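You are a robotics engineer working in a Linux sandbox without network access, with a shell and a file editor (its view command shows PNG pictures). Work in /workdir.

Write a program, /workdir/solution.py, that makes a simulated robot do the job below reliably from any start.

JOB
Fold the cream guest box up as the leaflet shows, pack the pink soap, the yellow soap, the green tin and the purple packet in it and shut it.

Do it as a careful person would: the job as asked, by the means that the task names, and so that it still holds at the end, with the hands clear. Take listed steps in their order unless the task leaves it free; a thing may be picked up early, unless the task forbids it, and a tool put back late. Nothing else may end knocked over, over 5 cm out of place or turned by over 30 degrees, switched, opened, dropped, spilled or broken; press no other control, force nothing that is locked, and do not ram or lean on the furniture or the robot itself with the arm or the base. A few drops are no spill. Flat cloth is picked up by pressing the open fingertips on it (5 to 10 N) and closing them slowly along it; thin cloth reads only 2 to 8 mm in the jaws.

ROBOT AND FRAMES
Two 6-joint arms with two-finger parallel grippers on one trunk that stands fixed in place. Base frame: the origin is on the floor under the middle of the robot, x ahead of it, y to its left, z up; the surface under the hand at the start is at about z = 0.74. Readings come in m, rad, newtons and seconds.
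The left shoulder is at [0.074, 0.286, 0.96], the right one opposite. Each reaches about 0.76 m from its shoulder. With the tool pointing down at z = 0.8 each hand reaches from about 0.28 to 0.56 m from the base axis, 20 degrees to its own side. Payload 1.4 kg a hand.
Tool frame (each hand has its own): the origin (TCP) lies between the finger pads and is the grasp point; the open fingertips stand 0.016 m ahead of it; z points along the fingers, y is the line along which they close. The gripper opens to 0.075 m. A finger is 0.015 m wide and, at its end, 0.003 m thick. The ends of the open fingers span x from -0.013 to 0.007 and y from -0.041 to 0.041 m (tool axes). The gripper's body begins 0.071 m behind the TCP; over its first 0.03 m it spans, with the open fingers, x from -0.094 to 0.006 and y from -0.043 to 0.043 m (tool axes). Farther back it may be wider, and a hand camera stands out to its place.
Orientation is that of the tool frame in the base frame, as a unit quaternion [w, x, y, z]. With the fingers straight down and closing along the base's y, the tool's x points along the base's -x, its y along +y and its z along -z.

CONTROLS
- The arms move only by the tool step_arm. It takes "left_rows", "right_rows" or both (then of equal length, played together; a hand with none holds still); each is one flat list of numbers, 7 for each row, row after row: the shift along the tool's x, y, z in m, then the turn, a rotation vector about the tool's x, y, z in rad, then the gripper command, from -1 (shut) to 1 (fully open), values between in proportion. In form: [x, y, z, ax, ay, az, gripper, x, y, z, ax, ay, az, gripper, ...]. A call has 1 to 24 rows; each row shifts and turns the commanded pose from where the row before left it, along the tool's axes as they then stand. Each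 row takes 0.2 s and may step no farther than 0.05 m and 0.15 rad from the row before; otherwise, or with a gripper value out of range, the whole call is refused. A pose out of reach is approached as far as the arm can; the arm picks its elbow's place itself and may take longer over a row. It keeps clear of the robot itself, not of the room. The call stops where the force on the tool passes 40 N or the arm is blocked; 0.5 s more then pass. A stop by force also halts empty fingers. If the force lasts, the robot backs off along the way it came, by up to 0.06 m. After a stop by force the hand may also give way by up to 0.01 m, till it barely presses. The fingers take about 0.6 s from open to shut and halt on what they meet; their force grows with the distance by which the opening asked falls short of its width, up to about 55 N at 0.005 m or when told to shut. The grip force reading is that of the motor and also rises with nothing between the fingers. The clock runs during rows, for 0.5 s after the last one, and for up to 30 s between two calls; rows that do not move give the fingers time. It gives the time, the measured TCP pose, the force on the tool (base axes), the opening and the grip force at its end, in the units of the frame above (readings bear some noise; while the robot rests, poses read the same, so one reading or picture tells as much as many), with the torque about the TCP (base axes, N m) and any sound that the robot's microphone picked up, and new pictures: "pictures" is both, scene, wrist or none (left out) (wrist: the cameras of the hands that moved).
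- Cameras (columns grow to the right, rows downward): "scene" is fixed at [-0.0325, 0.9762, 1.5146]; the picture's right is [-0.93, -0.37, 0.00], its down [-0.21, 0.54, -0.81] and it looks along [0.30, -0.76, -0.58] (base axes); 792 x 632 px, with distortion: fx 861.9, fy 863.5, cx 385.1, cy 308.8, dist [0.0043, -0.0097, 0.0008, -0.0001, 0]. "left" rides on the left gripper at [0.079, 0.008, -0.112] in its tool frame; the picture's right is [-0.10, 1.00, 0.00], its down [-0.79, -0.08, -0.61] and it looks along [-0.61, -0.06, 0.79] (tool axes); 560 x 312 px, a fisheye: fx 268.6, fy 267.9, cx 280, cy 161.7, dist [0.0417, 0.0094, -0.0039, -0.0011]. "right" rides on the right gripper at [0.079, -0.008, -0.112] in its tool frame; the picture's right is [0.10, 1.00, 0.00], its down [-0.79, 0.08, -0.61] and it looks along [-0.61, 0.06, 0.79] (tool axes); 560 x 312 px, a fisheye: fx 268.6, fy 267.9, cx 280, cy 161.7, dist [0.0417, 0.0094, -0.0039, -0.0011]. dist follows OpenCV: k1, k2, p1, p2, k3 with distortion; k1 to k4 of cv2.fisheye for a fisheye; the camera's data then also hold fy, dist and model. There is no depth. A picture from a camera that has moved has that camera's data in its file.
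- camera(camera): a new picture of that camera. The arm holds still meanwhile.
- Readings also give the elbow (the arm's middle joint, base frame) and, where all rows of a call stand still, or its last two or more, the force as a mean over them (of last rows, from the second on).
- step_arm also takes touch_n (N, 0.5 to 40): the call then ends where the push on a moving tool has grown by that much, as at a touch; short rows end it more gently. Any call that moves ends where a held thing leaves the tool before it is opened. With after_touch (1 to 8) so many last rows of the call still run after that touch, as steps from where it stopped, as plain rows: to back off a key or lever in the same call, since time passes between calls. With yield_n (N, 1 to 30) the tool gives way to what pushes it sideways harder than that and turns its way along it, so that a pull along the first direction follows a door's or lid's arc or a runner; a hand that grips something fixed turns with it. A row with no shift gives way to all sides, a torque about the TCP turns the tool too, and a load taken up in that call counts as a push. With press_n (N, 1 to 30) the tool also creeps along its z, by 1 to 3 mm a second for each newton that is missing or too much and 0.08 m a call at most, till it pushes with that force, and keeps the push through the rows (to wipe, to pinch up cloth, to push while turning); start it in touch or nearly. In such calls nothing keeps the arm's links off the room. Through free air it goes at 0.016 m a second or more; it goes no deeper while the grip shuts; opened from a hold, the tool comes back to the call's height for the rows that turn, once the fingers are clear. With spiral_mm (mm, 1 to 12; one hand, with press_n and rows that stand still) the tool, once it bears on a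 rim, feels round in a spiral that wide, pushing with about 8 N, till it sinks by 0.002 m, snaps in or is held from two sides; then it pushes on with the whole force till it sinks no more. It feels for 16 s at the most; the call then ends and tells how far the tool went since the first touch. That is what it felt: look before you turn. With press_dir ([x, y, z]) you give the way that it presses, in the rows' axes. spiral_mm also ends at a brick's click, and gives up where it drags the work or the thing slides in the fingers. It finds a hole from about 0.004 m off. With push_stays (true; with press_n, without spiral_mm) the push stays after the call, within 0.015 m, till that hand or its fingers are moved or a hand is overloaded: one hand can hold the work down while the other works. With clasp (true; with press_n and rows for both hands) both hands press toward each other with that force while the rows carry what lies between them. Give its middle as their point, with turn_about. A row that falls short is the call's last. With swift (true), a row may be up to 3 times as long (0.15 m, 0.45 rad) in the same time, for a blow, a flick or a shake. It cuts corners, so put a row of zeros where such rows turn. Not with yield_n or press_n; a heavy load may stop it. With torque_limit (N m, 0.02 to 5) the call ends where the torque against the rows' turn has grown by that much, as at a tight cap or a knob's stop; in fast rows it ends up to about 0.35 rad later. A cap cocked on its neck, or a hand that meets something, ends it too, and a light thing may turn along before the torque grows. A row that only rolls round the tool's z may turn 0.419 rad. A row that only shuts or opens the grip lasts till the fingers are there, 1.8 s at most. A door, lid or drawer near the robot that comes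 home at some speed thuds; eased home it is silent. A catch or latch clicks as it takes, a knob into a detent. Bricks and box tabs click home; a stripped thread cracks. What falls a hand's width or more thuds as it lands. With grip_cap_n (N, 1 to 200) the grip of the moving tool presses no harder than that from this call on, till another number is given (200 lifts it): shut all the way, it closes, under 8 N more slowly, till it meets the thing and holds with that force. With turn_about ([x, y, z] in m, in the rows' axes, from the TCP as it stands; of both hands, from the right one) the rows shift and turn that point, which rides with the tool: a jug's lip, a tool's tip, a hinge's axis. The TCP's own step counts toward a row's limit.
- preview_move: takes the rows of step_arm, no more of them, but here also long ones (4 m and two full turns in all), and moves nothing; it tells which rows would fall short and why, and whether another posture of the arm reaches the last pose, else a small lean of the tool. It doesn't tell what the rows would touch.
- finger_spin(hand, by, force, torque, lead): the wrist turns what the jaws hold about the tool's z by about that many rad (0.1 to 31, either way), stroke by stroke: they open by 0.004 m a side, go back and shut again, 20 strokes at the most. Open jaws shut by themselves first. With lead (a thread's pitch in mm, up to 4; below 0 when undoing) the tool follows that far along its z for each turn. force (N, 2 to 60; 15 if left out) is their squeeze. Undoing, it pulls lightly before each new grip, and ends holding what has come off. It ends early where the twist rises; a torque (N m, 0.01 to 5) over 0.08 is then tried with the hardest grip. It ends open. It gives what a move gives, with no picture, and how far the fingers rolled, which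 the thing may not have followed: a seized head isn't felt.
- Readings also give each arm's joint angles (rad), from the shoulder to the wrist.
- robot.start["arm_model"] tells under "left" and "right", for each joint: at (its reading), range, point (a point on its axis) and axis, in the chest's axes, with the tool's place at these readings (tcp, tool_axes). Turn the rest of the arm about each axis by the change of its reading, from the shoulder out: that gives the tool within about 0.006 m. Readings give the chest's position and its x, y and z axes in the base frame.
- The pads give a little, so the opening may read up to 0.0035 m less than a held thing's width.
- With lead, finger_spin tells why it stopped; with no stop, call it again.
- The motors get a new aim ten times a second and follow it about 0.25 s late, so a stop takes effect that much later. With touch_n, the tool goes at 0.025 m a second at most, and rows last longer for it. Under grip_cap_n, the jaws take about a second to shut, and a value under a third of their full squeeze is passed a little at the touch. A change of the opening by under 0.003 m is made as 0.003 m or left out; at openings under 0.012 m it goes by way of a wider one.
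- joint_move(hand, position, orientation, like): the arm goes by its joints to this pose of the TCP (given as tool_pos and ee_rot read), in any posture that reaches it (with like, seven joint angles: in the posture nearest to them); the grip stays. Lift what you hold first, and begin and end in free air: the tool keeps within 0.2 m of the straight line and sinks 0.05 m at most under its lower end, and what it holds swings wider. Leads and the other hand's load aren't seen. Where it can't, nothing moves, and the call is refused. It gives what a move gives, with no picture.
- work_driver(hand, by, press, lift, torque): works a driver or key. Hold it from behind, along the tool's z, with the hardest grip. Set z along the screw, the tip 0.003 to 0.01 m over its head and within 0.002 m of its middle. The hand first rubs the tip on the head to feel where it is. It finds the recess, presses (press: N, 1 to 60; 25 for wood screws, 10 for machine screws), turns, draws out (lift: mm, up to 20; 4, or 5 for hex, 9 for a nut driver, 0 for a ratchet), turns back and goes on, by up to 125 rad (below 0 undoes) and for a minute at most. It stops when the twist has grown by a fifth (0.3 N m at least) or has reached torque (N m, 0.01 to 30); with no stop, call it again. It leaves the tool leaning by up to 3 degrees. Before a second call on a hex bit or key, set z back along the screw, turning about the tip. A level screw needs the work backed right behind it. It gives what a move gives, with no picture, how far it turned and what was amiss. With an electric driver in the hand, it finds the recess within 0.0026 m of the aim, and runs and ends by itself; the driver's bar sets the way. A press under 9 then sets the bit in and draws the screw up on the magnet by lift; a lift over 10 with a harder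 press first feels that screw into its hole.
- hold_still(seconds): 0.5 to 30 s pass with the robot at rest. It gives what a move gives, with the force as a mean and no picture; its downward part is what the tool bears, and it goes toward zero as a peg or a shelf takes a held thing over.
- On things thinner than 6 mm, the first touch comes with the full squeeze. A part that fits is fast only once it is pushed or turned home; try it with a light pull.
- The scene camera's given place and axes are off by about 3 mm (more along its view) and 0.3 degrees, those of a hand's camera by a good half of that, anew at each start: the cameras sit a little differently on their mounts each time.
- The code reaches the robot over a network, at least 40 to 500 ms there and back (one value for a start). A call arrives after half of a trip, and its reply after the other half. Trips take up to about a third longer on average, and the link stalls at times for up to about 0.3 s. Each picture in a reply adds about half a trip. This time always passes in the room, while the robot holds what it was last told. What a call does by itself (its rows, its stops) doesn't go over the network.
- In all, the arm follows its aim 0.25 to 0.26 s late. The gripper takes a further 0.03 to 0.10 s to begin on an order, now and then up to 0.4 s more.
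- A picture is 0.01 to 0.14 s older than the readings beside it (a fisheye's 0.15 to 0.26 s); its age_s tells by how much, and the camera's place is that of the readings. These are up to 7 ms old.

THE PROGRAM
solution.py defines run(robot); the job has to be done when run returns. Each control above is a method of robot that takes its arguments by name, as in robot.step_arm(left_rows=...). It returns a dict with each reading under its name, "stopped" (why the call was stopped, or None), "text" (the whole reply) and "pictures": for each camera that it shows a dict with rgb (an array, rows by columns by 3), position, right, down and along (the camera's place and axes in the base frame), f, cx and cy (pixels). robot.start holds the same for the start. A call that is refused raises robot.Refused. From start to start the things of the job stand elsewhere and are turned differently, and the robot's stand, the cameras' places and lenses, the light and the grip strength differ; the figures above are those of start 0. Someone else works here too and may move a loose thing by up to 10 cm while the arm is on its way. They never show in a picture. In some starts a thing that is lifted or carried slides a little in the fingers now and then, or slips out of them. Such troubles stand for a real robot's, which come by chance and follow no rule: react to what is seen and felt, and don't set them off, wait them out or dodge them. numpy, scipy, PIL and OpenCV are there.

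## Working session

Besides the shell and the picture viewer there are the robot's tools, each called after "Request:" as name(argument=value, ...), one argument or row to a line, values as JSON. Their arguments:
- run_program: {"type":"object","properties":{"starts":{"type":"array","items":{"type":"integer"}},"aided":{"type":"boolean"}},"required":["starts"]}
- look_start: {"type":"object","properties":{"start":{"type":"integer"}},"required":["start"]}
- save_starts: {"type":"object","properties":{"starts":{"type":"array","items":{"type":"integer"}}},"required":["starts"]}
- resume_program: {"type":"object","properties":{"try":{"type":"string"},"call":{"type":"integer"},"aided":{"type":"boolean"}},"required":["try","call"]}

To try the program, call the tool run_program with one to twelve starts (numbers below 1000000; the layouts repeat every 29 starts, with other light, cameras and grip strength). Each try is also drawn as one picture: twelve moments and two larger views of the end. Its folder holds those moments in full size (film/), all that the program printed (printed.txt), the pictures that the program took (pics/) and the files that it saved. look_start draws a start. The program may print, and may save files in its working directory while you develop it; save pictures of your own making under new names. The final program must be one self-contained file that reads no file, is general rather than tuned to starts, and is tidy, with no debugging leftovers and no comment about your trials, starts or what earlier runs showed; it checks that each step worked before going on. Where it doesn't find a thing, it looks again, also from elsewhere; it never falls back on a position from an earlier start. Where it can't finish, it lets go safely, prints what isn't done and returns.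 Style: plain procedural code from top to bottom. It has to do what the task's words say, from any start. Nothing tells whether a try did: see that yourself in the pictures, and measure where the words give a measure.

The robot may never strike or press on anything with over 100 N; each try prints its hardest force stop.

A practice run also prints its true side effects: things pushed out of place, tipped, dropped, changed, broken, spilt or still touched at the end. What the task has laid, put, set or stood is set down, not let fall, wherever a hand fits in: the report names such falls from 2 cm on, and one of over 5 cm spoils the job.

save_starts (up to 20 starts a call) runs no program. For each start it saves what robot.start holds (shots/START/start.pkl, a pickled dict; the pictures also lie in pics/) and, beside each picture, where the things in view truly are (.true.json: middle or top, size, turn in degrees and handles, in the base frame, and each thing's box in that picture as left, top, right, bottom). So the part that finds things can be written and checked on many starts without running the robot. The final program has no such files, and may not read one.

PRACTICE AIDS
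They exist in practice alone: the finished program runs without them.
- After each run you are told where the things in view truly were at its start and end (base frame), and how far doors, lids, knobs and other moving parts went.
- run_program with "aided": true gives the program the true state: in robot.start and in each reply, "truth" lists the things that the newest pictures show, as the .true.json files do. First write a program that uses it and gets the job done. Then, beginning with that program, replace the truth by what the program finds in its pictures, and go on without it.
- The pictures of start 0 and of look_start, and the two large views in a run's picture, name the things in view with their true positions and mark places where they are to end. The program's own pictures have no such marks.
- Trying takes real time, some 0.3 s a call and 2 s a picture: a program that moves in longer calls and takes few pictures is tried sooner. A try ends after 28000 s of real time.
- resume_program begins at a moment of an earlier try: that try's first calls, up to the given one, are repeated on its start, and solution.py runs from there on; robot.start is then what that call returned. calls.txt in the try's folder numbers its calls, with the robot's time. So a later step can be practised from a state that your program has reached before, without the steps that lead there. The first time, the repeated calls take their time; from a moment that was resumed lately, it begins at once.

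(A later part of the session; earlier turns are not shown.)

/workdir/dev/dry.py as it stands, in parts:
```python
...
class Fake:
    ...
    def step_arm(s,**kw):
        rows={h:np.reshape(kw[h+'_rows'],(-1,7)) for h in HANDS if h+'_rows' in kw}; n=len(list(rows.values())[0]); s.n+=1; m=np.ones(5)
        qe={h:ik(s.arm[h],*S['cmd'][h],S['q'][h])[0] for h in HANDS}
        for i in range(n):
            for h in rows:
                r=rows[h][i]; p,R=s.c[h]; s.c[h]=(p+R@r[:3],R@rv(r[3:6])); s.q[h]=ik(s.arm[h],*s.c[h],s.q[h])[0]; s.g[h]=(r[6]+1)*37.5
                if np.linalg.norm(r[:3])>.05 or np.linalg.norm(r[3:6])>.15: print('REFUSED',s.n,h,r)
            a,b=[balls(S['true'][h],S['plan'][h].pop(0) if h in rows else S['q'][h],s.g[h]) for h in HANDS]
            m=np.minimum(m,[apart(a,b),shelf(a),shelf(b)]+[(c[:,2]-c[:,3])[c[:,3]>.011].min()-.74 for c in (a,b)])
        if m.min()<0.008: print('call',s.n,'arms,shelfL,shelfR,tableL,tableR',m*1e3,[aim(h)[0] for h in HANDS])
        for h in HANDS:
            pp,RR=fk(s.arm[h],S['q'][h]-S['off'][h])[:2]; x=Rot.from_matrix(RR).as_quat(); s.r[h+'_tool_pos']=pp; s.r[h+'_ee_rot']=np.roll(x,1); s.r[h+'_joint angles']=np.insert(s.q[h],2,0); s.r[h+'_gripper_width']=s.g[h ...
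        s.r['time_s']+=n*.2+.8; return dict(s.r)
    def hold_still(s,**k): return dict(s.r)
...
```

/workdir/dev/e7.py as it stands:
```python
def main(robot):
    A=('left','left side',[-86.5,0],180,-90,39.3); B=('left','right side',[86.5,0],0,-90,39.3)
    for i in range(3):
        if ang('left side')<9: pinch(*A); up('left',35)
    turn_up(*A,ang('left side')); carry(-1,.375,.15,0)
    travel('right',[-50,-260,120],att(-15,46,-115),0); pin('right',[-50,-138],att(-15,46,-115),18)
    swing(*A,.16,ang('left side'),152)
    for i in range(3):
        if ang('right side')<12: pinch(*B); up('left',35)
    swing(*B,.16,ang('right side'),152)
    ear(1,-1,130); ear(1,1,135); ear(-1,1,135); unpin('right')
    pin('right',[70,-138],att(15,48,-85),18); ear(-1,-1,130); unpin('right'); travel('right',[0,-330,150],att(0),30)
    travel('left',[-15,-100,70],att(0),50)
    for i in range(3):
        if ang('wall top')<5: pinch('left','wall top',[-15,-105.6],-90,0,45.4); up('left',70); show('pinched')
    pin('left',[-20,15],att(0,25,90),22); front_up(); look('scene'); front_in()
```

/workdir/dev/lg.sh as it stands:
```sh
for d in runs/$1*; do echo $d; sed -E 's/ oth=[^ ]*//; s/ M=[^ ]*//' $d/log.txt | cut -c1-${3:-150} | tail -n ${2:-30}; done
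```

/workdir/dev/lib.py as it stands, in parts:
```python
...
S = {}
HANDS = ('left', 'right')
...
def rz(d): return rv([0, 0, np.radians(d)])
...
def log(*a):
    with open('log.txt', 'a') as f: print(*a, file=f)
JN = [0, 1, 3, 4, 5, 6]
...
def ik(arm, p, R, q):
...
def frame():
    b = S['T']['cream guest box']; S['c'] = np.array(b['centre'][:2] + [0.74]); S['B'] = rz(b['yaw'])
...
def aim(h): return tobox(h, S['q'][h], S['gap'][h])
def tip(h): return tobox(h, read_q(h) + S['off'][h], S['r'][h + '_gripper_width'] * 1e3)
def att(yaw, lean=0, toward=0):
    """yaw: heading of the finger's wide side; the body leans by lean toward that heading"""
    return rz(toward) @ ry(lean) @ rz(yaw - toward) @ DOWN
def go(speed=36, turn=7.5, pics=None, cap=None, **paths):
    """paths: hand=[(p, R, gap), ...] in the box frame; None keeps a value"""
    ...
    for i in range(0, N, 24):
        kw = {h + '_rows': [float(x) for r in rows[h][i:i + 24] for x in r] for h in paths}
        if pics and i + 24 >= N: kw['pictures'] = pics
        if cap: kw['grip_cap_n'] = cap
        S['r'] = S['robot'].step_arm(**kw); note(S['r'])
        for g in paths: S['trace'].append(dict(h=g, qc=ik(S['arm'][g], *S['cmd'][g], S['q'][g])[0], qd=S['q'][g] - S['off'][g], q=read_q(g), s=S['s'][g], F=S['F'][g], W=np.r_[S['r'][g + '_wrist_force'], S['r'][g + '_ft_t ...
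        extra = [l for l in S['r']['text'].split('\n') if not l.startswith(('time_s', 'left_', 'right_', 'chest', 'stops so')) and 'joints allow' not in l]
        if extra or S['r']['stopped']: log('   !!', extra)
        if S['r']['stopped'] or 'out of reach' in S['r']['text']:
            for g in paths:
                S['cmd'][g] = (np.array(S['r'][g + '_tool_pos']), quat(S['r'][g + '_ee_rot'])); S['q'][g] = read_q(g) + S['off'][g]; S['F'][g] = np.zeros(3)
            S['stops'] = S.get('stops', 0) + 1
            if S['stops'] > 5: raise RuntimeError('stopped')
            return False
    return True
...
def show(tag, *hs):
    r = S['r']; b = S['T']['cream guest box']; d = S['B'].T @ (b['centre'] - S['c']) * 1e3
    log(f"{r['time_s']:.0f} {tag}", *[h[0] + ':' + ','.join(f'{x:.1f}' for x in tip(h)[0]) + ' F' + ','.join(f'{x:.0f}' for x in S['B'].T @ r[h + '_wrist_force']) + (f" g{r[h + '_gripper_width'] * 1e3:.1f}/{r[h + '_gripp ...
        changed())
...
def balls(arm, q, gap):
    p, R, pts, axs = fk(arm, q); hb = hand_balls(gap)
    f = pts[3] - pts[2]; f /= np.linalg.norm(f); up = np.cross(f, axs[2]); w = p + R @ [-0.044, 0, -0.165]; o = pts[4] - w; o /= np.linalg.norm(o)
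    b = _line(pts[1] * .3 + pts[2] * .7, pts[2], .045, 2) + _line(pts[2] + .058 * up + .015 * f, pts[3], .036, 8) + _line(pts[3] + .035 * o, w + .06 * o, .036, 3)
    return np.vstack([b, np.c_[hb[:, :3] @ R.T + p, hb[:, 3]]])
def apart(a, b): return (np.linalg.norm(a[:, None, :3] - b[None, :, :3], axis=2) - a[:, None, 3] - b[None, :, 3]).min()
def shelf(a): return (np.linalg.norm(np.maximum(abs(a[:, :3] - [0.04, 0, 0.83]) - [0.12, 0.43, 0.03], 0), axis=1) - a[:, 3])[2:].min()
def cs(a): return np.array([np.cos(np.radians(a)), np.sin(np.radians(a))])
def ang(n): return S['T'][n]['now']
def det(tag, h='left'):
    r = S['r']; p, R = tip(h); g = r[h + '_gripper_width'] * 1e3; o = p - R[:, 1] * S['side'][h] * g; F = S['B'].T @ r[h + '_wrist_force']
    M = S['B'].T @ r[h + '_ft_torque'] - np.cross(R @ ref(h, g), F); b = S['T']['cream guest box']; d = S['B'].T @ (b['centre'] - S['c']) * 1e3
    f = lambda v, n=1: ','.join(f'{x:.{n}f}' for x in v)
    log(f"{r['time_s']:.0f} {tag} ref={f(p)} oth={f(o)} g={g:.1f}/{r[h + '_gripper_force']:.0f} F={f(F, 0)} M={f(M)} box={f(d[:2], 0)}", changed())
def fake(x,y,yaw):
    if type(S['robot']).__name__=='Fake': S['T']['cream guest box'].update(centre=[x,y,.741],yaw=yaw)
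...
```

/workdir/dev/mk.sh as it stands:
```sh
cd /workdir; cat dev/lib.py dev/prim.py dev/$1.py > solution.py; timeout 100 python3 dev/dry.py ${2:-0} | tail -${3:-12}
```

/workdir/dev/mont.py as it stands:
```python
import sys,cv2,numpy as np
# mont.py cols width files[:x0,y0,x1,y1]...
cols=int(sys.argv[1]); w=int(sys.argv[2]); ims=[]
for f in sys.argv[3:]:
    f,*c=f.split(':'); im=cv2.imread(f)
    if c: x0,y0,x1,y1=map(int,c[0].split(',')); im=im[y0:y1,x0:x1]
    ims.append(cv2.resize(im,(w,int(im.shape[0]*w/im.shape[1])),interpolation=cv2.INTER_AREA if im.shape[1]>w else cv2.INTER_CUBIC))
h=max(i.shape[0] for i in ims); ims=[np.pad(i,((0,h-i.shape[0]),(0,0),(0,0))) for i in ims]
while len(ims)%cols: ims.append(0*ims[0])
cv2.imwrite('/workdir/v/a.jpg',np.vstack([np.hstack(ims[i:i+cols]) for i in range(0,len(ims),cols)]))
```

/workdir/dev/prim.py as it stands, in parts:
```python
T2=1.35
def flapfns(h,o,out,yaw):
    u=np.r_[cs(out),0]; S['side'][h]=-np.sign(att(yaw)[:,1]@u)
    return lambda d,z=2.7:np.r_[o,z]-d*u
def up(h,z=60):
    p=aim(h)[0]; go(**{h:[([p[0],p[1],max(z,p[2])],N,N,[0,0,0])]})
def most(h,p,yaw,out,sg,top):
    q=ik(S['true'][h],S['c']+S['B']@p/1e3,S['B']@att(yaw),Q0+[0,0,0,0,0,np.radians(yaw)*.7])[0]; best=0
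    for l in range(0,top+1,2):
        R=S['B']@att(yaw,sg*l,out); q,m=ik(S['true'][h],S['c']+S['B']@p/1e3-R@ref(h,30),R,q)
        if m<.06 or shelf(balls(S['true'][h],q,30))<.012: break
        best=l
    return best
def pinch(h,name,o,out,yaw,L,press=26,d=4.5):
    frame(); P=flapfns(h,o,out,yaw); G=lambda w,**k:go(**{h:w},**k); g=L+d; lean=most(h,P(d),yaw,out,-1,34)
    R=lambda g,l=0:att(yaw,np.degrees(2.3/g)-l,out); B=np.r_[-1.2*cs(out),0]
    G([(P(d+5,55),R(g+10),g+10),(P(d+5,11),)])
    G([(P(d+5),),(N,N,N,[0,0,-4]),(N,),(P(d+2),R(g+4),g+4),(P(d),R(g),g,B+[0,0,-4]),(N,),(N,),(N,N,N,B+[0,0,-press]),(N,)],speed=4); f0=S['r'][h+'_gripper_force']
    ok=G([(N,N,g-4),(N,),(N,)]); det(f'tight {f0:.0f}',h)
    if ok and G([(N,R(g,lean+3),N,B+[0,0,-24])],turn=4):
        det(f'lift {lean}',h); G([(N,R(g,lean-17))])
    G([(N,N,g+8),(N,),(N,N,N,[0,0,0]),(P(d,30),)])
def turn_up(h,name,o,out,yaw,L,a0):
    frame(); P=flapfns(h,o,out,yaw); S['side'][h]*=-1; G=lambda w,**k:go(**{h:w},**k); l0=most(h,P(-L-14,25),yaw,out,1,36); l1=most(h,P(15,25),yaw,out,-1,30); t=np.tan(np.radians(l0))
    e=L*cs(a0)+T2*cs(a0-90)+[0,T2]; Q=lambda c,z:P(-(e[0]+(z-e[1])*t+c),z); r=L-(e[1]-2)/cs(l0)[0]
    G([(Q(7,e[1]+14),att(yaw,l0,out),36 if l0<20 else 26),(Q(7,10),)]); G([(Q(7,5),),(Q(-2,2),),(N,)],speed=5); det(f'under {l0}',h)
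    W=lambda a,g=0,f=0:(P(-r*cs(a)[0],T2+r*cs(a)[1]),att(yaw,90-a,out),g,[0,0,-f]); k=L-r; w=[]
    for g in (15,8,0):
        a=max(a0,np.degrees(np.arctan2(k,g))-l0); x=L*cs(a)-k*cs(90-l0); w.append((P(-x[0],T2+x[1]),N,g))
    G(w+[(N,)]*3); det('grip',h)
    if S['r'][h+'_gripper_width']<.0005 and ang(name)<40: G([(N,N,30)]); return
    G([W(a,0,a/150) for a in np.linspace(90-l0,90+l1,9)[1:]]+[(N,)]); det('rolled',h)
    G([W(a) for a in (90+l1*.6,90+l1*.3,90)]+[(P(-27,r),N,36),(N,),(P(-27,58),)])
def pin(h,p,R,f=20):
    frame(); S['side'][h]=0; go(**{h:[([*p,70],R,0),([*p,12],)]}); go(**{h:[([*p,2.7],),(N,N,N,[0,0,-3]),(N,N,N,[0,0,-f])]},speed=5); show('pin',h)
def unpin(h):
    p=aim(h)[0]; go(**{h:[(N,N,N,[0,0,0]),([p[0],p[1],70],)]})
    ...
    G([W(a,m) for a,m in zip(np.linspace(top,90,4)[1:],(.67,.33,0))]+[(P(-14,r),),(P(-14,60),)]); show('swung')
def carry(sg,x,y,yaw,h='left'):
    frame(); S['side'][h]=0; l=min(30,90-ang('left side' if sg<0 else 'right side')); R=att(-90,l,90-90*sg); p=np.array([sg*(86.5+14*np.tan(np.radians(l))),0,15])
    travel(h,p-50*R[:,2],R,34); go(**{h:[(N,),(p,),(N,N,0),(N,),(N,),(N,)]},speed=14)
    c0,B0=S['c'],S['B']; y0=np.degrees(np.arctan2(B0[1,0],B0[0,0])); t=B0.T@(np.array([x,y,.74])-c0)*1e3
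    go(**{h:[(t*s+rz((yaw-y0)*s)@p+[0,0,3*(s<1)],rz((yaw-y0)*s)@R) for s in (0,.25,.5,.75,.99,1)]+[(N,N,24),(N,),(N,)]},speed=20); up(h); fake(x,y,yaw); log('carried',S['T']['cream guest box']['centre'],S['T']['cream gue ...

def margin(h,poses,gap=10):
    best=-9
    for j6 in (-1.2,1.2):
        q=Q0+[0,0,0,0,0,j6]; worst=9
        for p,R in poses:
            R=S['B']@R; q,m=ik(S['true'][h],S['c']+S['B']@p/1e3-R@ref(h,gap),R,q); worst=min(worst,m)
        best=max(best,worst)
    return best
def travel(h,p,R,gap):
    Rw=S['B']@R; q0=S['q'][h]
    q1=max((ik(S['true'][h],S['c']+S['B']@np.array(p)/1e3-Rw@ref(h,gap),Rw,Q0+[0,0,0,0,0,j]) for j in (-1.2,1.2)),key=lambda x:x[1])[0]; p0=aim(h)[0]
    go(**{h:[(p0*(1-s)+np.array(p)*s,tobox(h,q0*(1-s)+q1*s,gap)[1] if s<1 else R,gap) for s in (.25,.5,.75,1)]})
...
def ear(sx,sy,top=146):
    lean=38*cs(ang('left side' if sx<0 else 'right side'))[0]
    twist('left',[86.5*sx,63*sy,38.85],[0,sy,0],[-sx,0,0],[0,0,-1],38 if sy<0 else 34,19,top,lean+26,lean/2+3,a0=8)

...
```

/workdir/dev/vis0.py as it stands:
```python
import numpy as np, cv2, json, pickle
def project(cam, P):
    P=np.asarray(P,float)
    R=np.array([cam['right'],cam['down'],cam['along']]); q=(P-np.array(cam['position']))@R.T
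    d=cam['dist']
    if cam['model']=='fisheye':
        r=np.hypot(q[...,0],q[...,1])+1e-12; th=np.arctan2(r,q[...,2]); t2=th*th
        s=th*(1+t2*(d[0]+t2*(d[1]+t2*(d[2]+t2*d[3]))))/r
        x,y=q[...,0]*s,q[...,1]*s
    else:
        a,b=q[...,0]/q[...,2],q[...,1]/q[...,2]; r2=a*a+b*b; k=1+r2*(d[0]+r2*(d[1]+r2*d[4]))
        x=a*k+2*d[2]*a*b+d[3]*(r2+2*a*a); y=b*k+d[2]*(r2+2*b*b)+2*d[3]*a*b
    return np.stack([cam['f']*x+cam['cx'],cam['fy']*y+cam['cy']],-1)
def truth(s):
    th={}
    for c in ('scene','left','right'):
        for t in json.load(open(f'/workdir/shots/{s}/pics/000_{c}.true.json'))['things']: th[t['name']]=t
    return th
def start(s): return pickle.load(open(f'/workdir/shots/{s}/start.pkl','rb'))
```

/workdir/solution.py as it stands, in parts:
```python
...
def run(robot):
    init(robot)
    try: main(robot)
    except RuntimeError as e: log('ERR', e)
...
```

```bash
cd /workdir && cat > dev/e8.py <<'E'
def main(robot):
    A=('left','left side',[-86.5,0],180,-90,39.3); h='left'
    pinch(*A); up('left',35); turn_up(*A,ang('left side')); show('first')
    for mode in ('plain','hold','cycle','press','plain'):
        frame(); P=flapfns(*A[:1],*A[2:5]); S['side'][h]=0; G=lambda w,**k:go(**{h:w},**k); r=24
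        W=lambda a,g=0,f=1:(P(-r*cs(a)[0],T2+r*cs(a)[1]),att(-90,90-a,180),g,[0,0,-f])
        G([(P(-10,60),att(-90),40),(N,),(P(-10,r),),(P(0,r),N,0),(N,),(N,),(N,)],speed=12)
        G([W(a) for a in (100,110,120)]+[(N,)]); det(mode,h)
        if mode=='hold': robot.hold_still(seconds=20)
        if mode=='cycle': G([W(a) for a in (105,90,80,90,105,120,120)*5])
        if mode=='press': G([W(120,0,22)]+[(N,)]*15)
        det(f"{ang('left side')}",h); G([W(a) for a in (120,110,100,90)]+[(P(-8,r),N,40),(N,),(N,),(P(-8,60),)]); show(f"res {ang('left side')}")
E
sh dev/mk.sh e8; sed -n 52,60p runs/039_start0/calls.txt
```

```text
calls 31 time 89
52 135.8 s step_arm
53 139.9 s step_arm
54 143.9 s step_arm
55 149.1 s step_arm
56 153.5 s step_arm
57 155.1 s step_arm
58 157.4 s step_arm
59 159.6 s step_arm
60 163.8 s step_arm
```

Request:
run_program(
  starts=[6],
  aided=true,
)

```text
start 6: the program ran to its end; ended at 106 s after 32 calls; force stops 0; side effects: none; picture: runs/040_start6/film.png
truly, at the start (base frame, m): cream guest box middle [0.41, 0.105, 0.741], turned 7.0 degrees; pink soap middle [0.299, -0.165, 0.756], turned -81.0 degrees; cream guest box inside top [0.409, 0.107, 0.743], turned 7.0 degrees; yellow soap middle [0.313, -0.248, 0.756], turned -81.0 degrees; green tin middle [0.374, -0.153, 0.755], turned -81.0 degrees; purple packet middle [0.388, -0.236, 0.756], turned -81.0 degrees; cream guest box left side middle [0.304, 0.093, 0.741], turned to 0.0 degrees (shut 90.0, open 0.0); cream guest box left front ear middle [0.315, 0.006, 0.741], turned to -0.0 degrees (shut 90.0, open 0.0); cream guest box left back ear middle [0.294, 0.178, 0.741], turned to 0.0 degrees (shut 90.0, open 0.0); cream guest box front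 wall middle [0.42, 0.02, 0.741], turned to -0.0 degrees (shut 90.0, open 0.0); cream guest box wall top middle [0.422, -0.003, 0.741], turned to -0.0 degrees (shut 90.0, open 0.0); cream guest box inner wall middle [0.425, -0.025, 0.741], turned to 0.0 degrees (shut 90.0, open 0.0); cream guest box back wall middle [0.399, 0.191, 0.741], turned to -0.0 degrees (shut 90.0, open 0.0); cherry wood tray middle [0.343, -0.2, 0.746], turned -81.0 degrees; cream guest box left lid wing middle [0.294, 0.262, 0.741], turned to 0.0 degrees (shut 90.0, open 0.0); cream guest box lid middle [0.39, 0.271, 0.741], turned to 0.0 degrees (shut 90.0, open 0.0)
truly, at the end (base frame, m): cream guest box middle [0.43, 0.101, 0.742], turned 7.0 degrees; pink soap middle [0.299, -0.165, 0.756], turned -81.0 degrees; cream guest box inside top [0.43, 0.102, 0.743], turned 7.0 degrees; yellow soap middle [0.313, -0.248, 0.756], turned -81.0 degrees; green tin middle [0.374, -0.153, 0.755], turned -81.0 degrees; purple packet middle [0.388, -0.236, 0.756], turned -81.0 degrees; cream guest box left side middle [0.338, 0.09, 0.76], turned to 70.4 degrees (shut 90.0, open 0.0); cream guest box left front ear middle [0.348, 0.003, 0.76], turned to -0.0 degrees (shut 90.0, open 0.0); cream guest box left back ear middle [0.328, 0.175, 0.76], turned to -0.0 degrees (shut 90.0, open 0.0); cream guest box front wall middle [0.44, 0.015, 0.742], turned to 0.0 degrees (shut 90.0, open 0.0); cream guest box back wall middle [0.42, 0.186, 0.742], turned to -0.0 degrees (shut 90.0, open 0.0); cream guest box wall top middle [0.443, -0.008, 0.742], turned to -0.0 degrees (shut 90.0, open 0.0); cream guest box inner wall middle [0.446, -0.03, 0.742], turned to -0.0 degrees (shut 90.0, open 0.0); cream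 guest box left lid wing middle [0.315, 0.258, 0.742], turned to 0.1 degrees (shut 90.0, open 0.0); cream guest box lid middle [0.411, 0.267, 0.742], turned to 0.0 degrees (shut 90.0, open 0.0); cream guest box right side middle [0.536, 0.113, 0.742], turned to 0.9 degrees (shut 90.0, open 0.0)
truly, parts that move: cream guest box left side turns from 90 (shut) to 0 (open) degrees: 0 at the start, 0 to 119.1 on the way, 70.4 at the end; cream guest box left front ear turns from 90 (shut) to 0 (open) degrees: -0 at the start, -0 to -0 on the way, -0 at the end; cream guest box left back ear turns from 90 (shut) to 0 (open) degrees: 0 at the start, 0 to 0 on the way, -0 at the end; cream guest box front wall turns from 90 (shut) to 0 (open) degrees: -0 at the start, -0 to 0.4 on the way, 0 at the end; cream guest box wall top turns from 90 (shut) to 0 (open) degrees: -0 at the start, -0 to -0 on the way, -0 at the end; cream guest box inner wall turns from 90 (shut) to 0 (open) degrees: 0 at the start, 0 to 0 on the way, -0 at the end; cream guest box back wall turns from 90 (shut) to 0 (open) degrees: -0 at the start, -0.1 to 0.8 on the way, -0 at the end; cream guest box left lid wing turns from 90 (shut) to 0 (open) degrees: 0 at the start, 0 to 0.1 on the way, 0.1 at the end
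```

```bash
cd /workdir && sh dev/lg.sh 040 17 150; ls runs/039_start0/film; python3 dev/mont.py 2 600 runs/039_start0/film/0[78]*
```

```text
runs/040_start6
25 rolled ref=-70.5,-1.5,29.9 g=2.2/27 F=0,1,1 box=6,-3 LS=114
28 first box [ 6 -3  2] 7.0 0 LS=58
32 plain ref=-67.2,1.9,28.7 g=2.2/52 F=-1,1,0 box=7,-1 LS=117
32 117.3 ref=-67.2,1.9,28.7 g=2.2/52 F=-1,1,0 box=7,-1 
35 res 62.3 box [4 1 2] 7.0 0 LS=62
39 hold ref=-69.6,2.7,26.6 g=2.2/51 F=-2,1,1 box=4,-2 LS=118
39 118.2 ref=-69.6,2.7,26.6 g=2.2/51 F=-2,1,1 box=4,-2 
63 res 69.9 box [ 4 -1  2] 7.0 0 LS=70
67 cycle ref=-72.2,-0.9,23.1 g=2.2/51 F=1,-1,1 box=4,-3 LS=119
82 118.8 ref=-72.1,-1.4,23.0 g=2.2/51 F=-2,1,0 box=3,-4 
85 res 70.1 box [ 3 -2  2] 7.0 0 LS=70
89 press ref=-71.4,-0.5,24.3 g=2.2/50 F=-0,1,0 box=4,-2 LS=118
94 119.1 ref=-70.8,-2.2,24.4 g=2.2/51 F=1,0,21 box=4,-2 
98 res 70.4 LS=70
103 plain ref=-70.1,-0.2,25.5 g=2.2/50 F=-2,0,1 box=5,-3 LS=118
103 118.3 ref=-70.1,-0.2,25.5 g=2.2/50 F=-2,0,1 box=5,-3 
106 res 70.4 box [3 0 2] 7.0 0 LS=70
00_0s.png
01_14s.png
02_32s.png
03_44s.png
04_65s.png
05_77s.png
06_95s.png
07_113s.png
08_140s.png
09_157s.png
10_187s.png
11_201s.png
```

View /workdir/v/a.jpg

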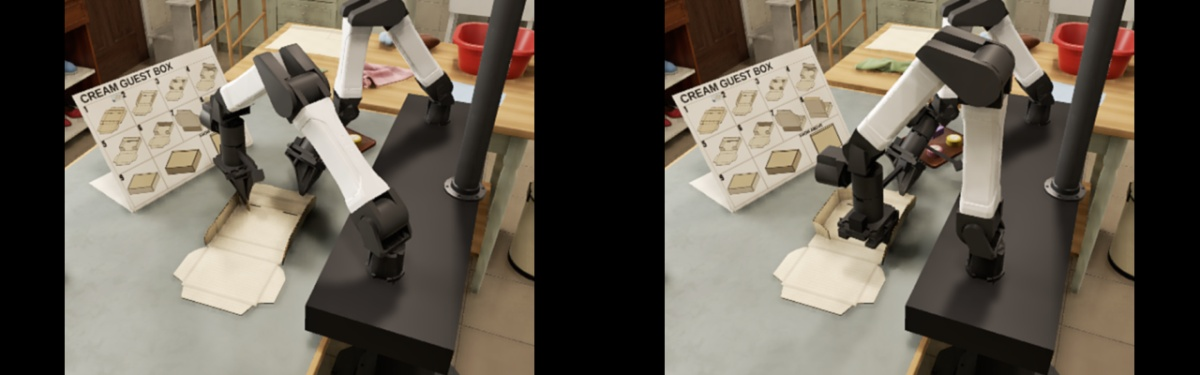

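```bash
cd /workdir && cat > dev/e8.py <<'E'
def main(robot):
    fake(.375,.15,0); frame()
    P=lambda:print(np.degrees(S['q']['right']).round(), np.degrees(ik(S['arm']['right'],*S['cmd']['right'],S['q']['right'])[0]).round())
    g0=go
    def g(**k):
        for w in k['right']: g0(right=[w]); P()
    globals()['go']=g
    travel('right',[-50,-260,120],att(-15,46,-115),0); pin('right',[-50,-138],att(-15,46,-115),18); unpin('right'); pin('right',[70,-138],att(15,48,-85),18)
    for x in (.22,.24,.26,.29):
        print(x,[most('left',np.array([x*1e3-375,y*1e3-150,20]),-90,180,-1,70) for y in (.1,.15,.2,.25)])
E
sh dev/mk.sh e8 0 22; grep -h "right hand" runs/039_start*/log.txt | cut -c1-300
```

```text
[  2.  -0. 109.  66.  81.   9.] [  2.  -1. 109.  66.  80.   9.]
[  5.  -3. 121.  50.  72.  18.] [  5.  -3. 121.  49.  71.  19.]
[  8.  -0. 131.  30.  63.  28.] [  8.  -0. 131.  30.  62.  29.]
[ 12.   8. 138.   8.  54.  39.] [ 12.   8. 138.   7.  54.  39.]
[ 33.  25. 133. -14.  67.  59.] [ 34.  25. 132. -15.  67.  59.]
[ 34.  38. 133. -27.  67.  59.] [ 34.  38. 133. -28.  67.  59.]
[ 34.  40. 133. -29.  67.  59.] [ 34.  40. 133. -30.  67.  59.]
[ 34.  40. 133. -29.  67.  59.] [ 34.  41. 133. -27.  69.  59.]
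[ 34.  40. 133. -29.  67.  59.] [ 34.  46. 136. -15.  76.  56.]
[ 34.  40. 133. -29.  67.  59.] [ 34.  40. 133. -30.  67.  59.]
[ 33.  25. 133. -14.  67.  59.] [ 33.  25. 132. -14.  67.  59.]
[22. 58. 69. 41. 44. 16.] [22. 58. 68. 41. 43. 16.]
[22. 65. 70. 33. 44. 17.] [22. 65. 70. 33. 44. 17.]
[22. 66. 69. 32. 44. 17.] [22. 66. 69. 31. 44. 17.]
[22. 66. 69. 32. 44. 17.] [22. 67. 70. 32. 46. 16.]
[22. 66. 69. 32. 44. 17.] [22. 73. 73. 33. 58. 13.]
0.22 [50, 54, 56, 58]
0.24 [46, 50, 52, 54]
0.26 [44, 46, 48, 50]
0.29 [38, 42, 44, 46]
calls 16 time 23
   !! ["right hand out of reach, approached as far as the arm can: row 11 (row 11: the arm would meet the robot's body; short by 0.011 m and 0.035 rad)"]
   !! ['stopped in row 7 (right hand): the force on the tool passed its limit at 42 N (the readings are from after the stop); the commanded pose is now the measured one']
   !! ["right hand out of reach, approached as far as the arm can: row 10 (row 10: the arm would meet the robot's body; short by 0.006 m and 0.017 rad)"]
   !! ['stopped in row 11 (right hand): the force on the tool passed its limit at 41 N (the readings are from after the stop); the commanded pose is now the measured one']
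```

```bash
cd /workdir && cat > dev/e8.py <<'E'
def main(robot):
    S['c']=np.array([.375,.15,.74]); S['B']=np.eye(3); h='right'; S['side'][h]=0
    def D(t):
        r=S['r']; log(t,tip(h)[0],np.array(r[h+'_wrist_force']),np.degrees(np.array(r[h+'_joint angles'])[JN]),np.degrees(ik(S['arm'][h],*S['cmd'][h],S['q'][h])[0]))
    travel('right',[-30,-170,140],att(-15,46,-115),0); D('trav')
    for p,R in (([-50,-138],att(-15,46,-115)),([70,-138],att(15,48,-85))):
        go(right=[([*p,70],R,0),([*p,12],)]); D('above')
        go(right=[([*p,2.7],),(N,N,N,[0,0,-3])],speed=5); D(3)
        for f in (10,18): go(right=[(N,N,N,[0,0,-f])],speed=5); D(f)
        for i in range(3):
            go(left=[(aim('left')[0]+[0,10,0],)]); S['r']=robot.hold_still(seconds=30); D('held')
        unpin(h); D('unpin')
E
sh dev/mk.sh e8 0 22
```

```text
calls 17 time 29
```

Request:
run_program(
  starts=[0],
  aided=true,
)

```text
start 0: the program ran to its end; ended at 214 s after 23 calls; force stops 1, the hardest at 43 N; side effects: guest box roll is still touched; guest box inner is still touched; picture: runs/041_start0/film.png
truly, at the start (base frame, m): cream guest box middle [0.377, 0.099, 0.741], turned -10.0 degrees; pink soap middle [0.31, -0.202, 0.756], turned -114.0 degrees; cream guest box inside top [0.377, 0.101, 0.743], turned -10.0 degrees; yellow soap middle [0.277, -0.279, 0.756], turned -114.0 degrees; green tin middle [0.38, -0.232, 0.755], turned -114.0 degrees; purple packet middle [0.346, -0.309, 0.756], turned -114.0 degrees; cream guest box left front ear middle [0.257, 0.032, 0.741], turned to -0.0 degrees (shut 90.0, open 0.0); cream guest box left side middle [0.272, 0.118, 0.741], turned to 0.0 degrees (shut 90.0, open 0.0); cream guest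 box front wall middle [0.362, 0.014, 0.741], turned to -0.0 degrees (shut 90.0, open 0.0); cream guest box wall top middle [0.358, -0.008, 0.741], turned to -0.0 degrees (shut 90.0, open 0.0); cream guest box inner wall middle [0.354, -0.03, 0.741], turned to 0.0 degrees (shut 90.0, open 0.0); cherry wood tray middle [0.328, -0.256, 0.746], turned -114.0 degrees; cream guest box left back ear middle [0.287, 0.202, 0.741], turned to 0.0 degrees (shut 90.0, open 0.0); cream guest box back wall middle [0.392, 0.184, 0.741], turned to -0.0 degrees (shut 90.0, open 0.0); cream guest box right front ear middle [0.466, -0.005, 0.741], turned to -0.0 degrees (shut 90.0, open 0.0); cream guest box right side middle [0.481, 0.081, 0.741], turned to 0.0 degrees (shut 90.0, open 0.0)
truly, at the end (base frame, m): cream guest box middle [0.415, 0.094, 0.782], turned -3.0 degrees; pink soap middle [0.31, -0.202, 0.756], turned -114.0 degrees; cream guest box inside top [0.415, 0.096, 0.783], turned -3.0 degrees; yellow soap middle [0.277, -0.279, 0.756], turned -114.0 degrees; green tin middle [0.38, -0.232, 0.755], turned -114.0 degrees; purple packet middle [0.346, -0.309, 0.756], turned -114.0 degrees; cream guest box inner wall middle [0.407, -0.037, 0.794], turned to -0.6 degrees (shut 90.0, open 0.0); cream guest box wall top middle [0.408, -0.015, 0.794], turned to -4.0 degrees (shut 90.0, open 0.0); cream guest box front wall middle [0.409, 0.008, 0.792], turned to -2.6 degrees (shut 90.0, open 0.0); cream guest box left front ear middle [0.304, 0.013, 0.781], turned to 0.0 degrees (shut 90.0, open 0.0); cream guest box right front ear middle [0.514, 0.002, 0.805], turned to 0.0 degrees (shut 90.0, open 0.0); cream guest box left side middle [0.31, 0.099, 0.77], turned to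 0.1 degrees (shut 90.0, open 0.0); cream guest box right side middle [0.52, 0.088, 0.794], turned to 0.0 degrees (shut 90.0, open 0.0); cream guest box back wall middle [0.421, 0.179, 0.771], turned to -0.0 degrees (shut 90.0, open 0.0); cream guest box left back ear middle [0.316, 0.184, 0.759], turned to 0.1 degrees (shut 90.0, open 0.0); cream guest box right back ear middle [0.526, 0.173, 0.783], turned to 0.0 degrees (shut 90.0, open 0.0)
truly, parts that move: cream guest box left front ear turns from 90 (shut) to 0 (open) degrees: -0 at the start, -0 to -0 on the way, 0 at the end; cream guest box left side turns from 90 (shut) to 0 (open) degrees: 0 at the start, 0 to 0.1 on the way, 0.1 at the end; cream guest box front wall turns from 90 (shut) to 0 (open) degrees: -0 at the start, -2.6 to -0 on the way, -2.6 at the end; cream guest box wall top turns from 90 (shut) to 0 (open) degrees: -0 at the start, -4 to 0.2 on the way, -4 at the end; cream guest box inner wall turns from 90 (shut) to 0 (open) degrees: 0 at the start, -0.6 to 1.6 on the way, -0.6 at the end; cream guest box left back ear turns from 90 (shut) to 0 (open) degrees: 0 at the start, 0 to 0.1 on the way, 0.1 at the end; cream guest box back wall turns from 90 (shut) to 0 (open) degrees: -0 at the start, -0.1 to -0 on the way, -0 at the end; cream guest box right front ear turns from 90 (shut) to 0 (open) degrees: -0 at the start, -0 to -0 on the way, 0 at the end
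```

```bash
cd /workdir && sh dev/lg.sh 041 22 200 | tr -s ' '
```

```text
runs/041_start0
trav [ -31. -171.2 138.1] [ 0.7 -1. 0.5] [ 26.5 13.5 126.9 5.8 62.6 52.9] [ 26.7 13.8 127.1 5.4 62.3 53.5]
above [ -49.5 -138.8 12.1] [-0.8 -1. 1.6] [ 33.6 37.6 133.1 -27.4 67.3 59.3] [ 33.8 38.1 133.1 -27.7 67.3 59.5]
3 [ -48.6 -138.8 3.6] [-0.9 -1.4 5.2] [ 33.6 39.6 132.9 -29.1 67.5 59.3] [ 33.8 41.1 133. -27.3 68.7 58.9]
10 [ -47.4 -139.3 3.6] [ 1.8 -2.5 10.9] [ 33.4 39.8 132.8 -29. 67.4 59.1] [ 33.9 43.2 134.2 -21.7 71.9 57.6]
 !! ["right hand out of reach, approached as far as the arm can: row 3 (row 3: the arm would meet the robot's body; short by 0.004 m and 0.017 rad)"]
18 [ -47.2 -139.9 3.3] [-0.7 -2.6 18.5] [ 33.3 39.9 133. -28.6 67.7 58.8] [ 33.3 40. 133. -28.7 67.7 58.9]
held [ -47.1 -139.8 3.3] [-1.3 -1.2 17.5] [ 33.3 39.9 132.9 -28.7 67.7 58.8] [ 33.3 40. 133. -28.7 67.7 58.9]
held [ -47.1 -139.7 3.3] [-0.9 -1.8 17.3] [ 33.3 39.9 132.9 -28.7 67.7 58.8] [ 33.3 40. 133. -28.7 67.7 58.9]
held [ -47.1 -139.7 3.3] [-0.7 -2.5 17.3] [ 33.3 40. 132.9 -28.7 67.7 58.8] [ 33.3 40. 133. -28.7 67.7 58.9]
unpin [ -84.8 -171.8 2.7] [ 0.9 0.1 -0.8] [ 34.9 31.8 130.9 -2.8 73.3 59. ] [ 33. 24.6 132.3 -14.3 67.2 58.8]
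above [ 11.1 -164.9 1.9] [-2.8 -2.8 21.4] [21. 66.3 71.5 47.1 40.8 17.1] [22.1 64.8 69.7 32.6 43.6 16.5]
3 [ 10. -164. 1.7] [-0.5 -0.8 24.4] [20.7 66.6 72.1 46.1 39.1 17.2] [22.2 67.2 69.9 31.8 45.9 16. ]
10 [ 7.7 -166.7 -1.8] [ 0.1 -0.9 31.4] [20.5 66.7 73.6 45. 39.4 17.5] [22.3 69.7 71.1 32.6 51.4 14.7]
 !! ['stopped in row 4 (right hand): the force on the tool passed its limit at 43 N (the readings are from after the stop); the commanded pose is now the measured one']
18 [ 3.5 -160. 15.7] [ 2.7 1.2 -0.6] [20.2 66.5 73.7 46.3 34.5 18.4] [20.2 66.5 73.8 46.2 34.5 18.5]
held [ 5.5 -162.6 9.8] [1.4 0.2 1.7] [20.2 66.5 73.7 45.9 36.6 18.3] [20.2 66.5 73.8 46.2 34.5 18.5]
held [ 5.4 -162.6 9.8] [2. 0.1 1.8] [20.2 66.5 73.7 45.9 36.6 18.3] [20.2 66.5 73.8 46.2 34.5 18.5]
held [ 5.4 -162.6 9.8] [1.2 0.2 1.9] [20.2 66.5 73.7 45.9 36.6 18.3] [20.2 66.5 73.8 46.2 34.5 18.5]
unpin [ 4.2 -164.6 54.9] [-0.1 0.1 -1.7] [20.4 58.1 76.5 49.8 37.7 18.2] [19.9 58.4 74.4 53.3 33.7 18.1]
```

```bash
cd /workdir && python3 - <<'E'
s=open('dev/lib.py').read()
s=s.replace("if S['r']['stopped'] or 'out of reach' in S['r']['text']:","if S['r']['stopped']:").replace("if S['stops'] > 5","if S['stops'] > 0")
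open('dev/lib.py','w').write(s)
s=open('dev/dry.py').read()
s=s.replace("m=np.minimum(m,[apart(a,b),shelf(a),shelf(b)]","ac,bc=[balls(s.arm[h],s.q[h],s.g[h]) for h in HANDS]\n            m=np.minimum(m,[min(apart(a,b),apart(ac,bc)+.006),min(shelf(a),shelf(ac)-.01),min(shelf(b),shelf(bc)-.01)]")
open('dev/dry.py','w').write(s)
s=open('dev/prim.py').read()
i=s.index('def carry'); j=s.index('def margin')
s=s[:i]+'''def bend(sg,poses,top=140,y=0,h='left'):
    frame(); S['side'][h]=0; G=lambda w,**k:go(**{h:w},**k); r=24; out=90-90*sg; e=39*cs(ang('left side' if sg<0 else 'right side'))[0]
    W=lambda a,g=0,f=1:([sg*(86.5+r*cs(a)[0]),y,T2+r*cs(a)[1]],att(-90,90-a,out),g,[0,0,-f])
    travel(h,[sg*(86.5+e/2+3),y,62],att(-90),e+30); G([(N,),([sg*(86.5+e/2+3),y,r+T2],),W(90,8,0),(N,),W(90,0,0),(N,),(N,),(N,)],speed=12); det('hold',h)
    def slide(x,y_,yaw):
        p,R=aim(h); c0,B0=S['c'],S['B']; y0=np.degrees(np.arctan2(B0[1,0],B0[0,0])); t=B0.T@(np.array([x,y_,.74])-c0)*1e3
        G([(t*s+rz((yaw-y0)*s)@p,rz((yaw-y0)*s)@R,N,[0,0,0]) for s in (.25,.5,.75,1,1)],speed=20); S['c']=np.array([x,y_,.74]); S['B']=rz(yaw); fake(x,y_,yaw)
    if poses: slide(*poses[0])
    G([W(a,0,a/80) for a in np.linspace(90,top,7)[1:]]+[(N,)]); det('bent',h); S['robot'].hold_still(seconds=14)
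    G([W(a) for a in np.linspace(top,90,7)[1:]])
    if poses: slide(*poses[1])
    G([(N,N,24,[0,0,0]),(N,),(N,),([sg*86.5,y,62],)]); show('set')
'''+s[j:]
s=s.replace("l1=most(h,P(15,25),yaw,out,-1,30)","l1=most(h,P(15,25),yaw,out,-1,20)").replace("; det('rolled',h)","").replace("; det(f'under {l0}',h)","").replace("; det(f'tight {f0:.0f}',h)","")
open('dev/prim.py','w').write(s)
s=open('dev/e7.py').read()
i=s.index('    turn_up'); j=s.index("    travel('left',[-15")
s=s[:i]+'''    turn_up(*A,ang('left side')); bend(-1,[(.325,.16,0),(.37,.15,0)],141,25)
    for i in range(3):
        if ang('right side')<12: pinch(*B); up('left',35)
    turn_up(*B,ang('right side')); bend(1,[],141)
    pin('right',[-40,-138],att(-15,45,-105),16); ear(1,-1,135); ear(1,1,140); ear(-1,1,140); unpin('right')
    pin('right',[70,-138],att(15,48,-85),16); ear(-1,-1,135); unpin('right'); travel('right',[0,-330,150],att(0),30)
'''+s[j:]
open('dev/e7.py','w').write(s)
E
sh dev/mk.sh e8; sh dev/mk.sh e7;  sh dev/mk.sh e7 6
```

```text
call 5 arms,shelfL,shelfR,tableL,tableR [ 68.2 121.3  -4.8 250.8  31.2] [array([-108.8, -121.5,  195.1]), array([ -50. , -138. ,    2.7])]
call 6 arms,shelfL,shelfR,tableL,tableR [ 76.4 122.1  -4.8 250.8  31.2] [array([-108.8, -111.5,  195.1]), array([ -50. , -138. ,    2.7])]
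call 7 arms,shelfL,shelfR,tableL,tableR [ 84.1 121.8  -4.8 250.8  31.2] [array([-108.8, -101.5,  195.1]), array([ -50. , -138. ,    2.7])]
call 8 arms,shelfL,shelfR,tableL,tableR [ 92.2 121.6  -4.8 250.8  31.2] [array([-108.8,  -91.5,  195.1]), array([ -50. , -138. ,    2.7])]
call 9 arms,shelfL,shelfR,tableL,tableR [ 60.8 121.6  -0.8 250.8  31.2] [array([-108.8,  -91.5,  195.1]), array([ -50., -138.,   70.])]
calls 17 time 29
q [array([  9.,  43., 117.,  22.,  76.,   5.]), array([46., 54., 54., 68., 95., 47.])] apart 97
q [array([  9.,  43., 117.,  22.,  76.,   5.]), array([ 51.,  49.,  64.,  57., 106.,  50.])] apart 63
calls 106 time 262
call 70 arms,shelfL,shelfR,tableL,tableR [ 76.9 164.4   6.3  76.3  31.2] [array([ 50.2, -74.1,  67.8]), array([ -40. , -138. ,    2.7])]
call 71 arms,shelfL,shelfR,tableL,tableR [105.9 183.6   6.3 124.3  31.2] [array([89.3, 97.7, 67.8]), array([ -40. , -138. ,    2.7])]
call 72 arms,shelfL,shelfR,tableL,tableR [186.1 244.9   6.3  76.3  31.2] [array([81.8, 96.7, 19.8]), array([ -40. , -138. ,    2.7])]
call 73 arms,shelfL,shelfR,tableL,tableR [149.3 168.4   6.3  76.3  31.2] [array([64.6, 37. , 19.8]), array([ -40. , -138. ,    2.7])]
call 74 arms,shelfL,shelfR,tableL,tableR [153.7 168.5   6.3  76.3  31.2] [array([53.2, 70.1, 67.8]), array([ -40. , -138. ,    2.7])]
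call 75 arms,shelfL,shelfR,tableL,tableR [207.   77.6   6.3 124.3  31.2] [array([-89.3,  97.7,  67.8]), array([ -40. , -138. ,    2.7])]
call 76 arms,shelfL,shelfR,tableL,tableR [186.6  73.1   6.3  76.3  31.2] [array([-81.8,  96.7,  19.8]), array([ -40. , -138. ,    2.7])]
call 77 arms,shelfL,shelfR,tableL,tableR [114.   66.7   6.3  76.3  31.2] [array([-64.6,  37. ,  19.8]), array([ -40. , -138. ,    2.7])]
call 78 arms,shelfL,shelfR,tableL,tableR [120.1  66.6   6.3  76.3  31.2] [array([-53.2,  70.1,  67.8]), array([ -40. , -138. ,    2.7])]
q [array([  8.,  44., 116.,  24.,  73.,   7.]), array([48., 49., 63., 59., 94., 47.])] apart 93
q [array([  8.,  44., 116.,  24.,  73.,   7.]), array([ 53.,  45.,  70.,  50., 105.,  51.])] apart 62
calls 106 time 263
```

```bash
cd /workdir && sed -i 's/\[-40,-138\]/[-28,-138]/' dev/e7.py && sh dev/mk.sh e7 6
```

```text
q [array([  8.,  44., 116.,  24.,  73.,   7.]), array([48., 49., 63., 59., 94., 47.])] apart 93
q [array([  8.,  44., 116.,  24.,  73.,   7.]), array([ 53.,  45.,  70.,  50., 105.,  51.])] apart 62
calls 106 time 263
```

Request:
run_program(
  starts=[6],
  aided=true,
)

```text
start 6: the program ran to its end; ended at 63 s after 22 calls; force stops 1, the hardest at 45 N; side effects: guest box left side is still touched; picture: runs/042_start6/film.png
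truly, at the start (base frame, m): cream guest box middle [0.41, 0.105, 0.741], turned 7.0 degrees; pink soap middle [0.299, -0.165, 0.756], turned -81.0 degrees; cream guest box inside top [0.409, 0.107, 0.743], turned 7.0 degrees; yellow soap middle [0.313, -0.248, 0.756], turned -81.0 degrees; green tin middle [0.374, -0.153, 0.755], turned -81.0 degrees; purple packet middle [0.388, -0.236, 0.756], turned -81.0 degrees; cream guest box left side middle [0.304, 0.093, 0.741], turned to 0.0 degrees (shut 90.0, open 0.0); cream guest box left front ear middle [0.315, 0.006, 0.741], turned to -0.0 degrees (shut 90.0, open 0.0); cream guest box left back ear middle [0.294, 0.178, 0.741], turned to 0.0 degrees (shut 90.0, open 0.0); cream guest box front wall middle [0.42, 0.02, 0.741], turned to -0.0 degrees (shut 90.0, open 0.0); cream guest box wall top middle [0.422, -0.003, 0.741], turned to -0.0 degrees (shut 90.0, open 0.0); cream guest box inner wall middle [0.425, -0.025, 0.741], turned to 0.0 degrees (shut 90.0, open 0.0); cream guest box back wall middle [0.399, 0.191, 0.741], turned to -0.0 degrees (shut 90.0, open 0.0); cherry wood tray middle [0.343, -0.2, 0.746], turned -81.0 degrees; cream guest box left lid wing middle [0.294, 0.262, 0.741], turned to 0.0 degrees (shut 90.0, open 0.0); cream guest box lid middle [0.39, 0.271, 0.741], turned to 0.0 degrees (shut 90.0, open 0.0)
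truly, at the end (base frame, m): cream guest box middle [0.489, 0.166, 0.742], turned 13.0 degrees; pink soap middle [0.299, -0.165, 0.756], turned -81.0 degrees; yellow soap middle [0.313, -0.248, 0.756], turned -81.0 degrees; green tin middle [0.374, -0.153, 0.755], turned -81.0 degrees; purple packet middle [0.388, -0.236, 0.756], turned -81.0 degrees; cream guest box left side middle [0.406, 0.148, 0.761], turned to 94.1 degrees (shut 90.0, open 0.0); cream guest box left back ear middle [0.387, 0.231, 0.761], turned to -1.1 degrees (shut 90.0, open 0.0); cream guest box back wall middle [0.47, 0.25, 0.742], turned to -0.0 degrees (shut 90.0, open 0.0); cream guest box left front ear middle [0.424, 0.062, 0.761], turned to -1.1 degrees (shut 90.0, open 0.0); cream guest box front wall middle [0.508, 0.082, 0.742], turned to 0.1 degrees (shut 90.0, open 0.0); cream guest box wall top middle [0.513, 0.06, 0.742], turned to -0.0 degrees (shut 90.0, open 0.0); cream guest box left lid wing middle [0.358, 0.311, 0.742], turned to 0.0 degrees (shut 90.0, open 0.0); cream guest box inner wall middle [0.518, 0.038, 0.742], turned to -0.0 degrees (shut 90.0, open 0.0); cream guest box lid middle [0.452, 0.329, 0.742], turned to 0.0 degrees (shut 90.0, open 0.0); cream guest box right side middle [0.592, 0.189, 0.742], turned to 0.9 degrees (shut 90.0, open 0.0); cream guest box right back ear middle [0.573, 0.273, 0.742], turned to 0.9 degrees (shut 90.0, open 0.0)
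truly, parts that move: cream guest box left side turns from 90 (shut) to 0 (open) degrees: 0 at the start, 0 to 139.2 on the way, 94.1 at the end; cream guest box left front ear turns from 90 (shut) to 0 (open) degrees: -0 at the start, -6.7 to -0 on the way, -1.1 at the end; cream guest box left back ear turns from 90 (shut) to 0 (open) degrees: 0 at the start, -6.8 to 0 on the way, -1.1 at the end; cream guest box front wall turns from 90 (shut) to 0 (open) degrees: -0 at the start, -0 to 0.4 on the way, 0.1 at the end; cream guest box wall top turns from 90 (shut) to 0 (open) degrees: -0 at the start, -0 to -0 on the way, -0 at the end; cream guest box inner wall turns from 90 (shut) to 0 (open) degrees: 0 at the start, 0 to 0 on the way, -0 at the end; cream guest box back wall turns from 90 (shut) to 0 (open) degrees: -0 at the start, -0.1 to 1.1 on the way, -0 at the end; cream guest box left lid wing turns from 90 (shut) to 0 (open) degrees: 0 at the start, 0 to 0 on the way, 0 at the end
```

```bash
cd /workdir && sh dev/lg.sh 042 45 150
```

```text
runs/042_start6
11 lift 34 ref=-83.5,1.0,5.4 g=40.7/2 F=-4,3,26 box=-2,0 LS=42
21 grip ref=-100.8,-2.7,26.5 g=2.2/51 F=1,-1,-1 box=6,-3 LS=50
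31 hold ref=-77.8,24.1,32.6 g=2.2/51 F=-1,0,2 box=11,-3 LS=86
36 bent ref=-64.4,25.9,23.0 g=2.2/51 F=-1,1,3 box=-1,0 LS=138 lfe=-4 lbe=-4
   !! ["left hand out of reach, approached as far as the arm can: row 1 (row 1: the arm can't take that pose from this posture; short by 0.0 m and 0.0
57 set box [-26   7   2] 0.0 0 LS=83 lfe=-1 lbe=-1
   !! ['stopped in row 14 (left hand): the force on the tool passed its limit at 45 N (the readings are from after the stop); the commanded pose is no
ERR stopped
```

```bash
cd /workdir && grep "out of reach" runs/042_start6/log.txt | cut -c1-600; python3 - <<'E'
import subprocess
s=open('solution.py').read()
s=s.replace("det('bent',h);","print(np.degrees(S['q'][h]).round(),np.degrees(ik(S['arm'][h],*S['cmd'][h],S['q'][h])[0]).round());")
open('solution.py','w').write(s)
print(subprocess.run('python3 dev/dry.py 6',shell=True,capture_output=True,text=True).stdout)
E
```

```text
   !! ["left hand out of reach, approached as far as the arm can: row 1 (row 1: the arm can't take that pose from this posture; short by 0.0 m and 0.07 rad)"]
[ 24.  63.  82.  88.  69. -75.] [ 23.  63.  82.  86.  69. -75.]
[ 37.  40. 136. -36. 116. -64.] [ 37.  41. 137. -35. 115. -64.]
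q [array([  8.,  44., 116.,  24.,  73.,   7.]), array([48., 49., 63., 59., 94., 47.])] apart 93
q [array([  8.,  44., 116.,  24.,  73.,   7.]), array([ 53.,  45.,  70.,  50., 105.,  51.])] apart 62
calls 106 time 263
```

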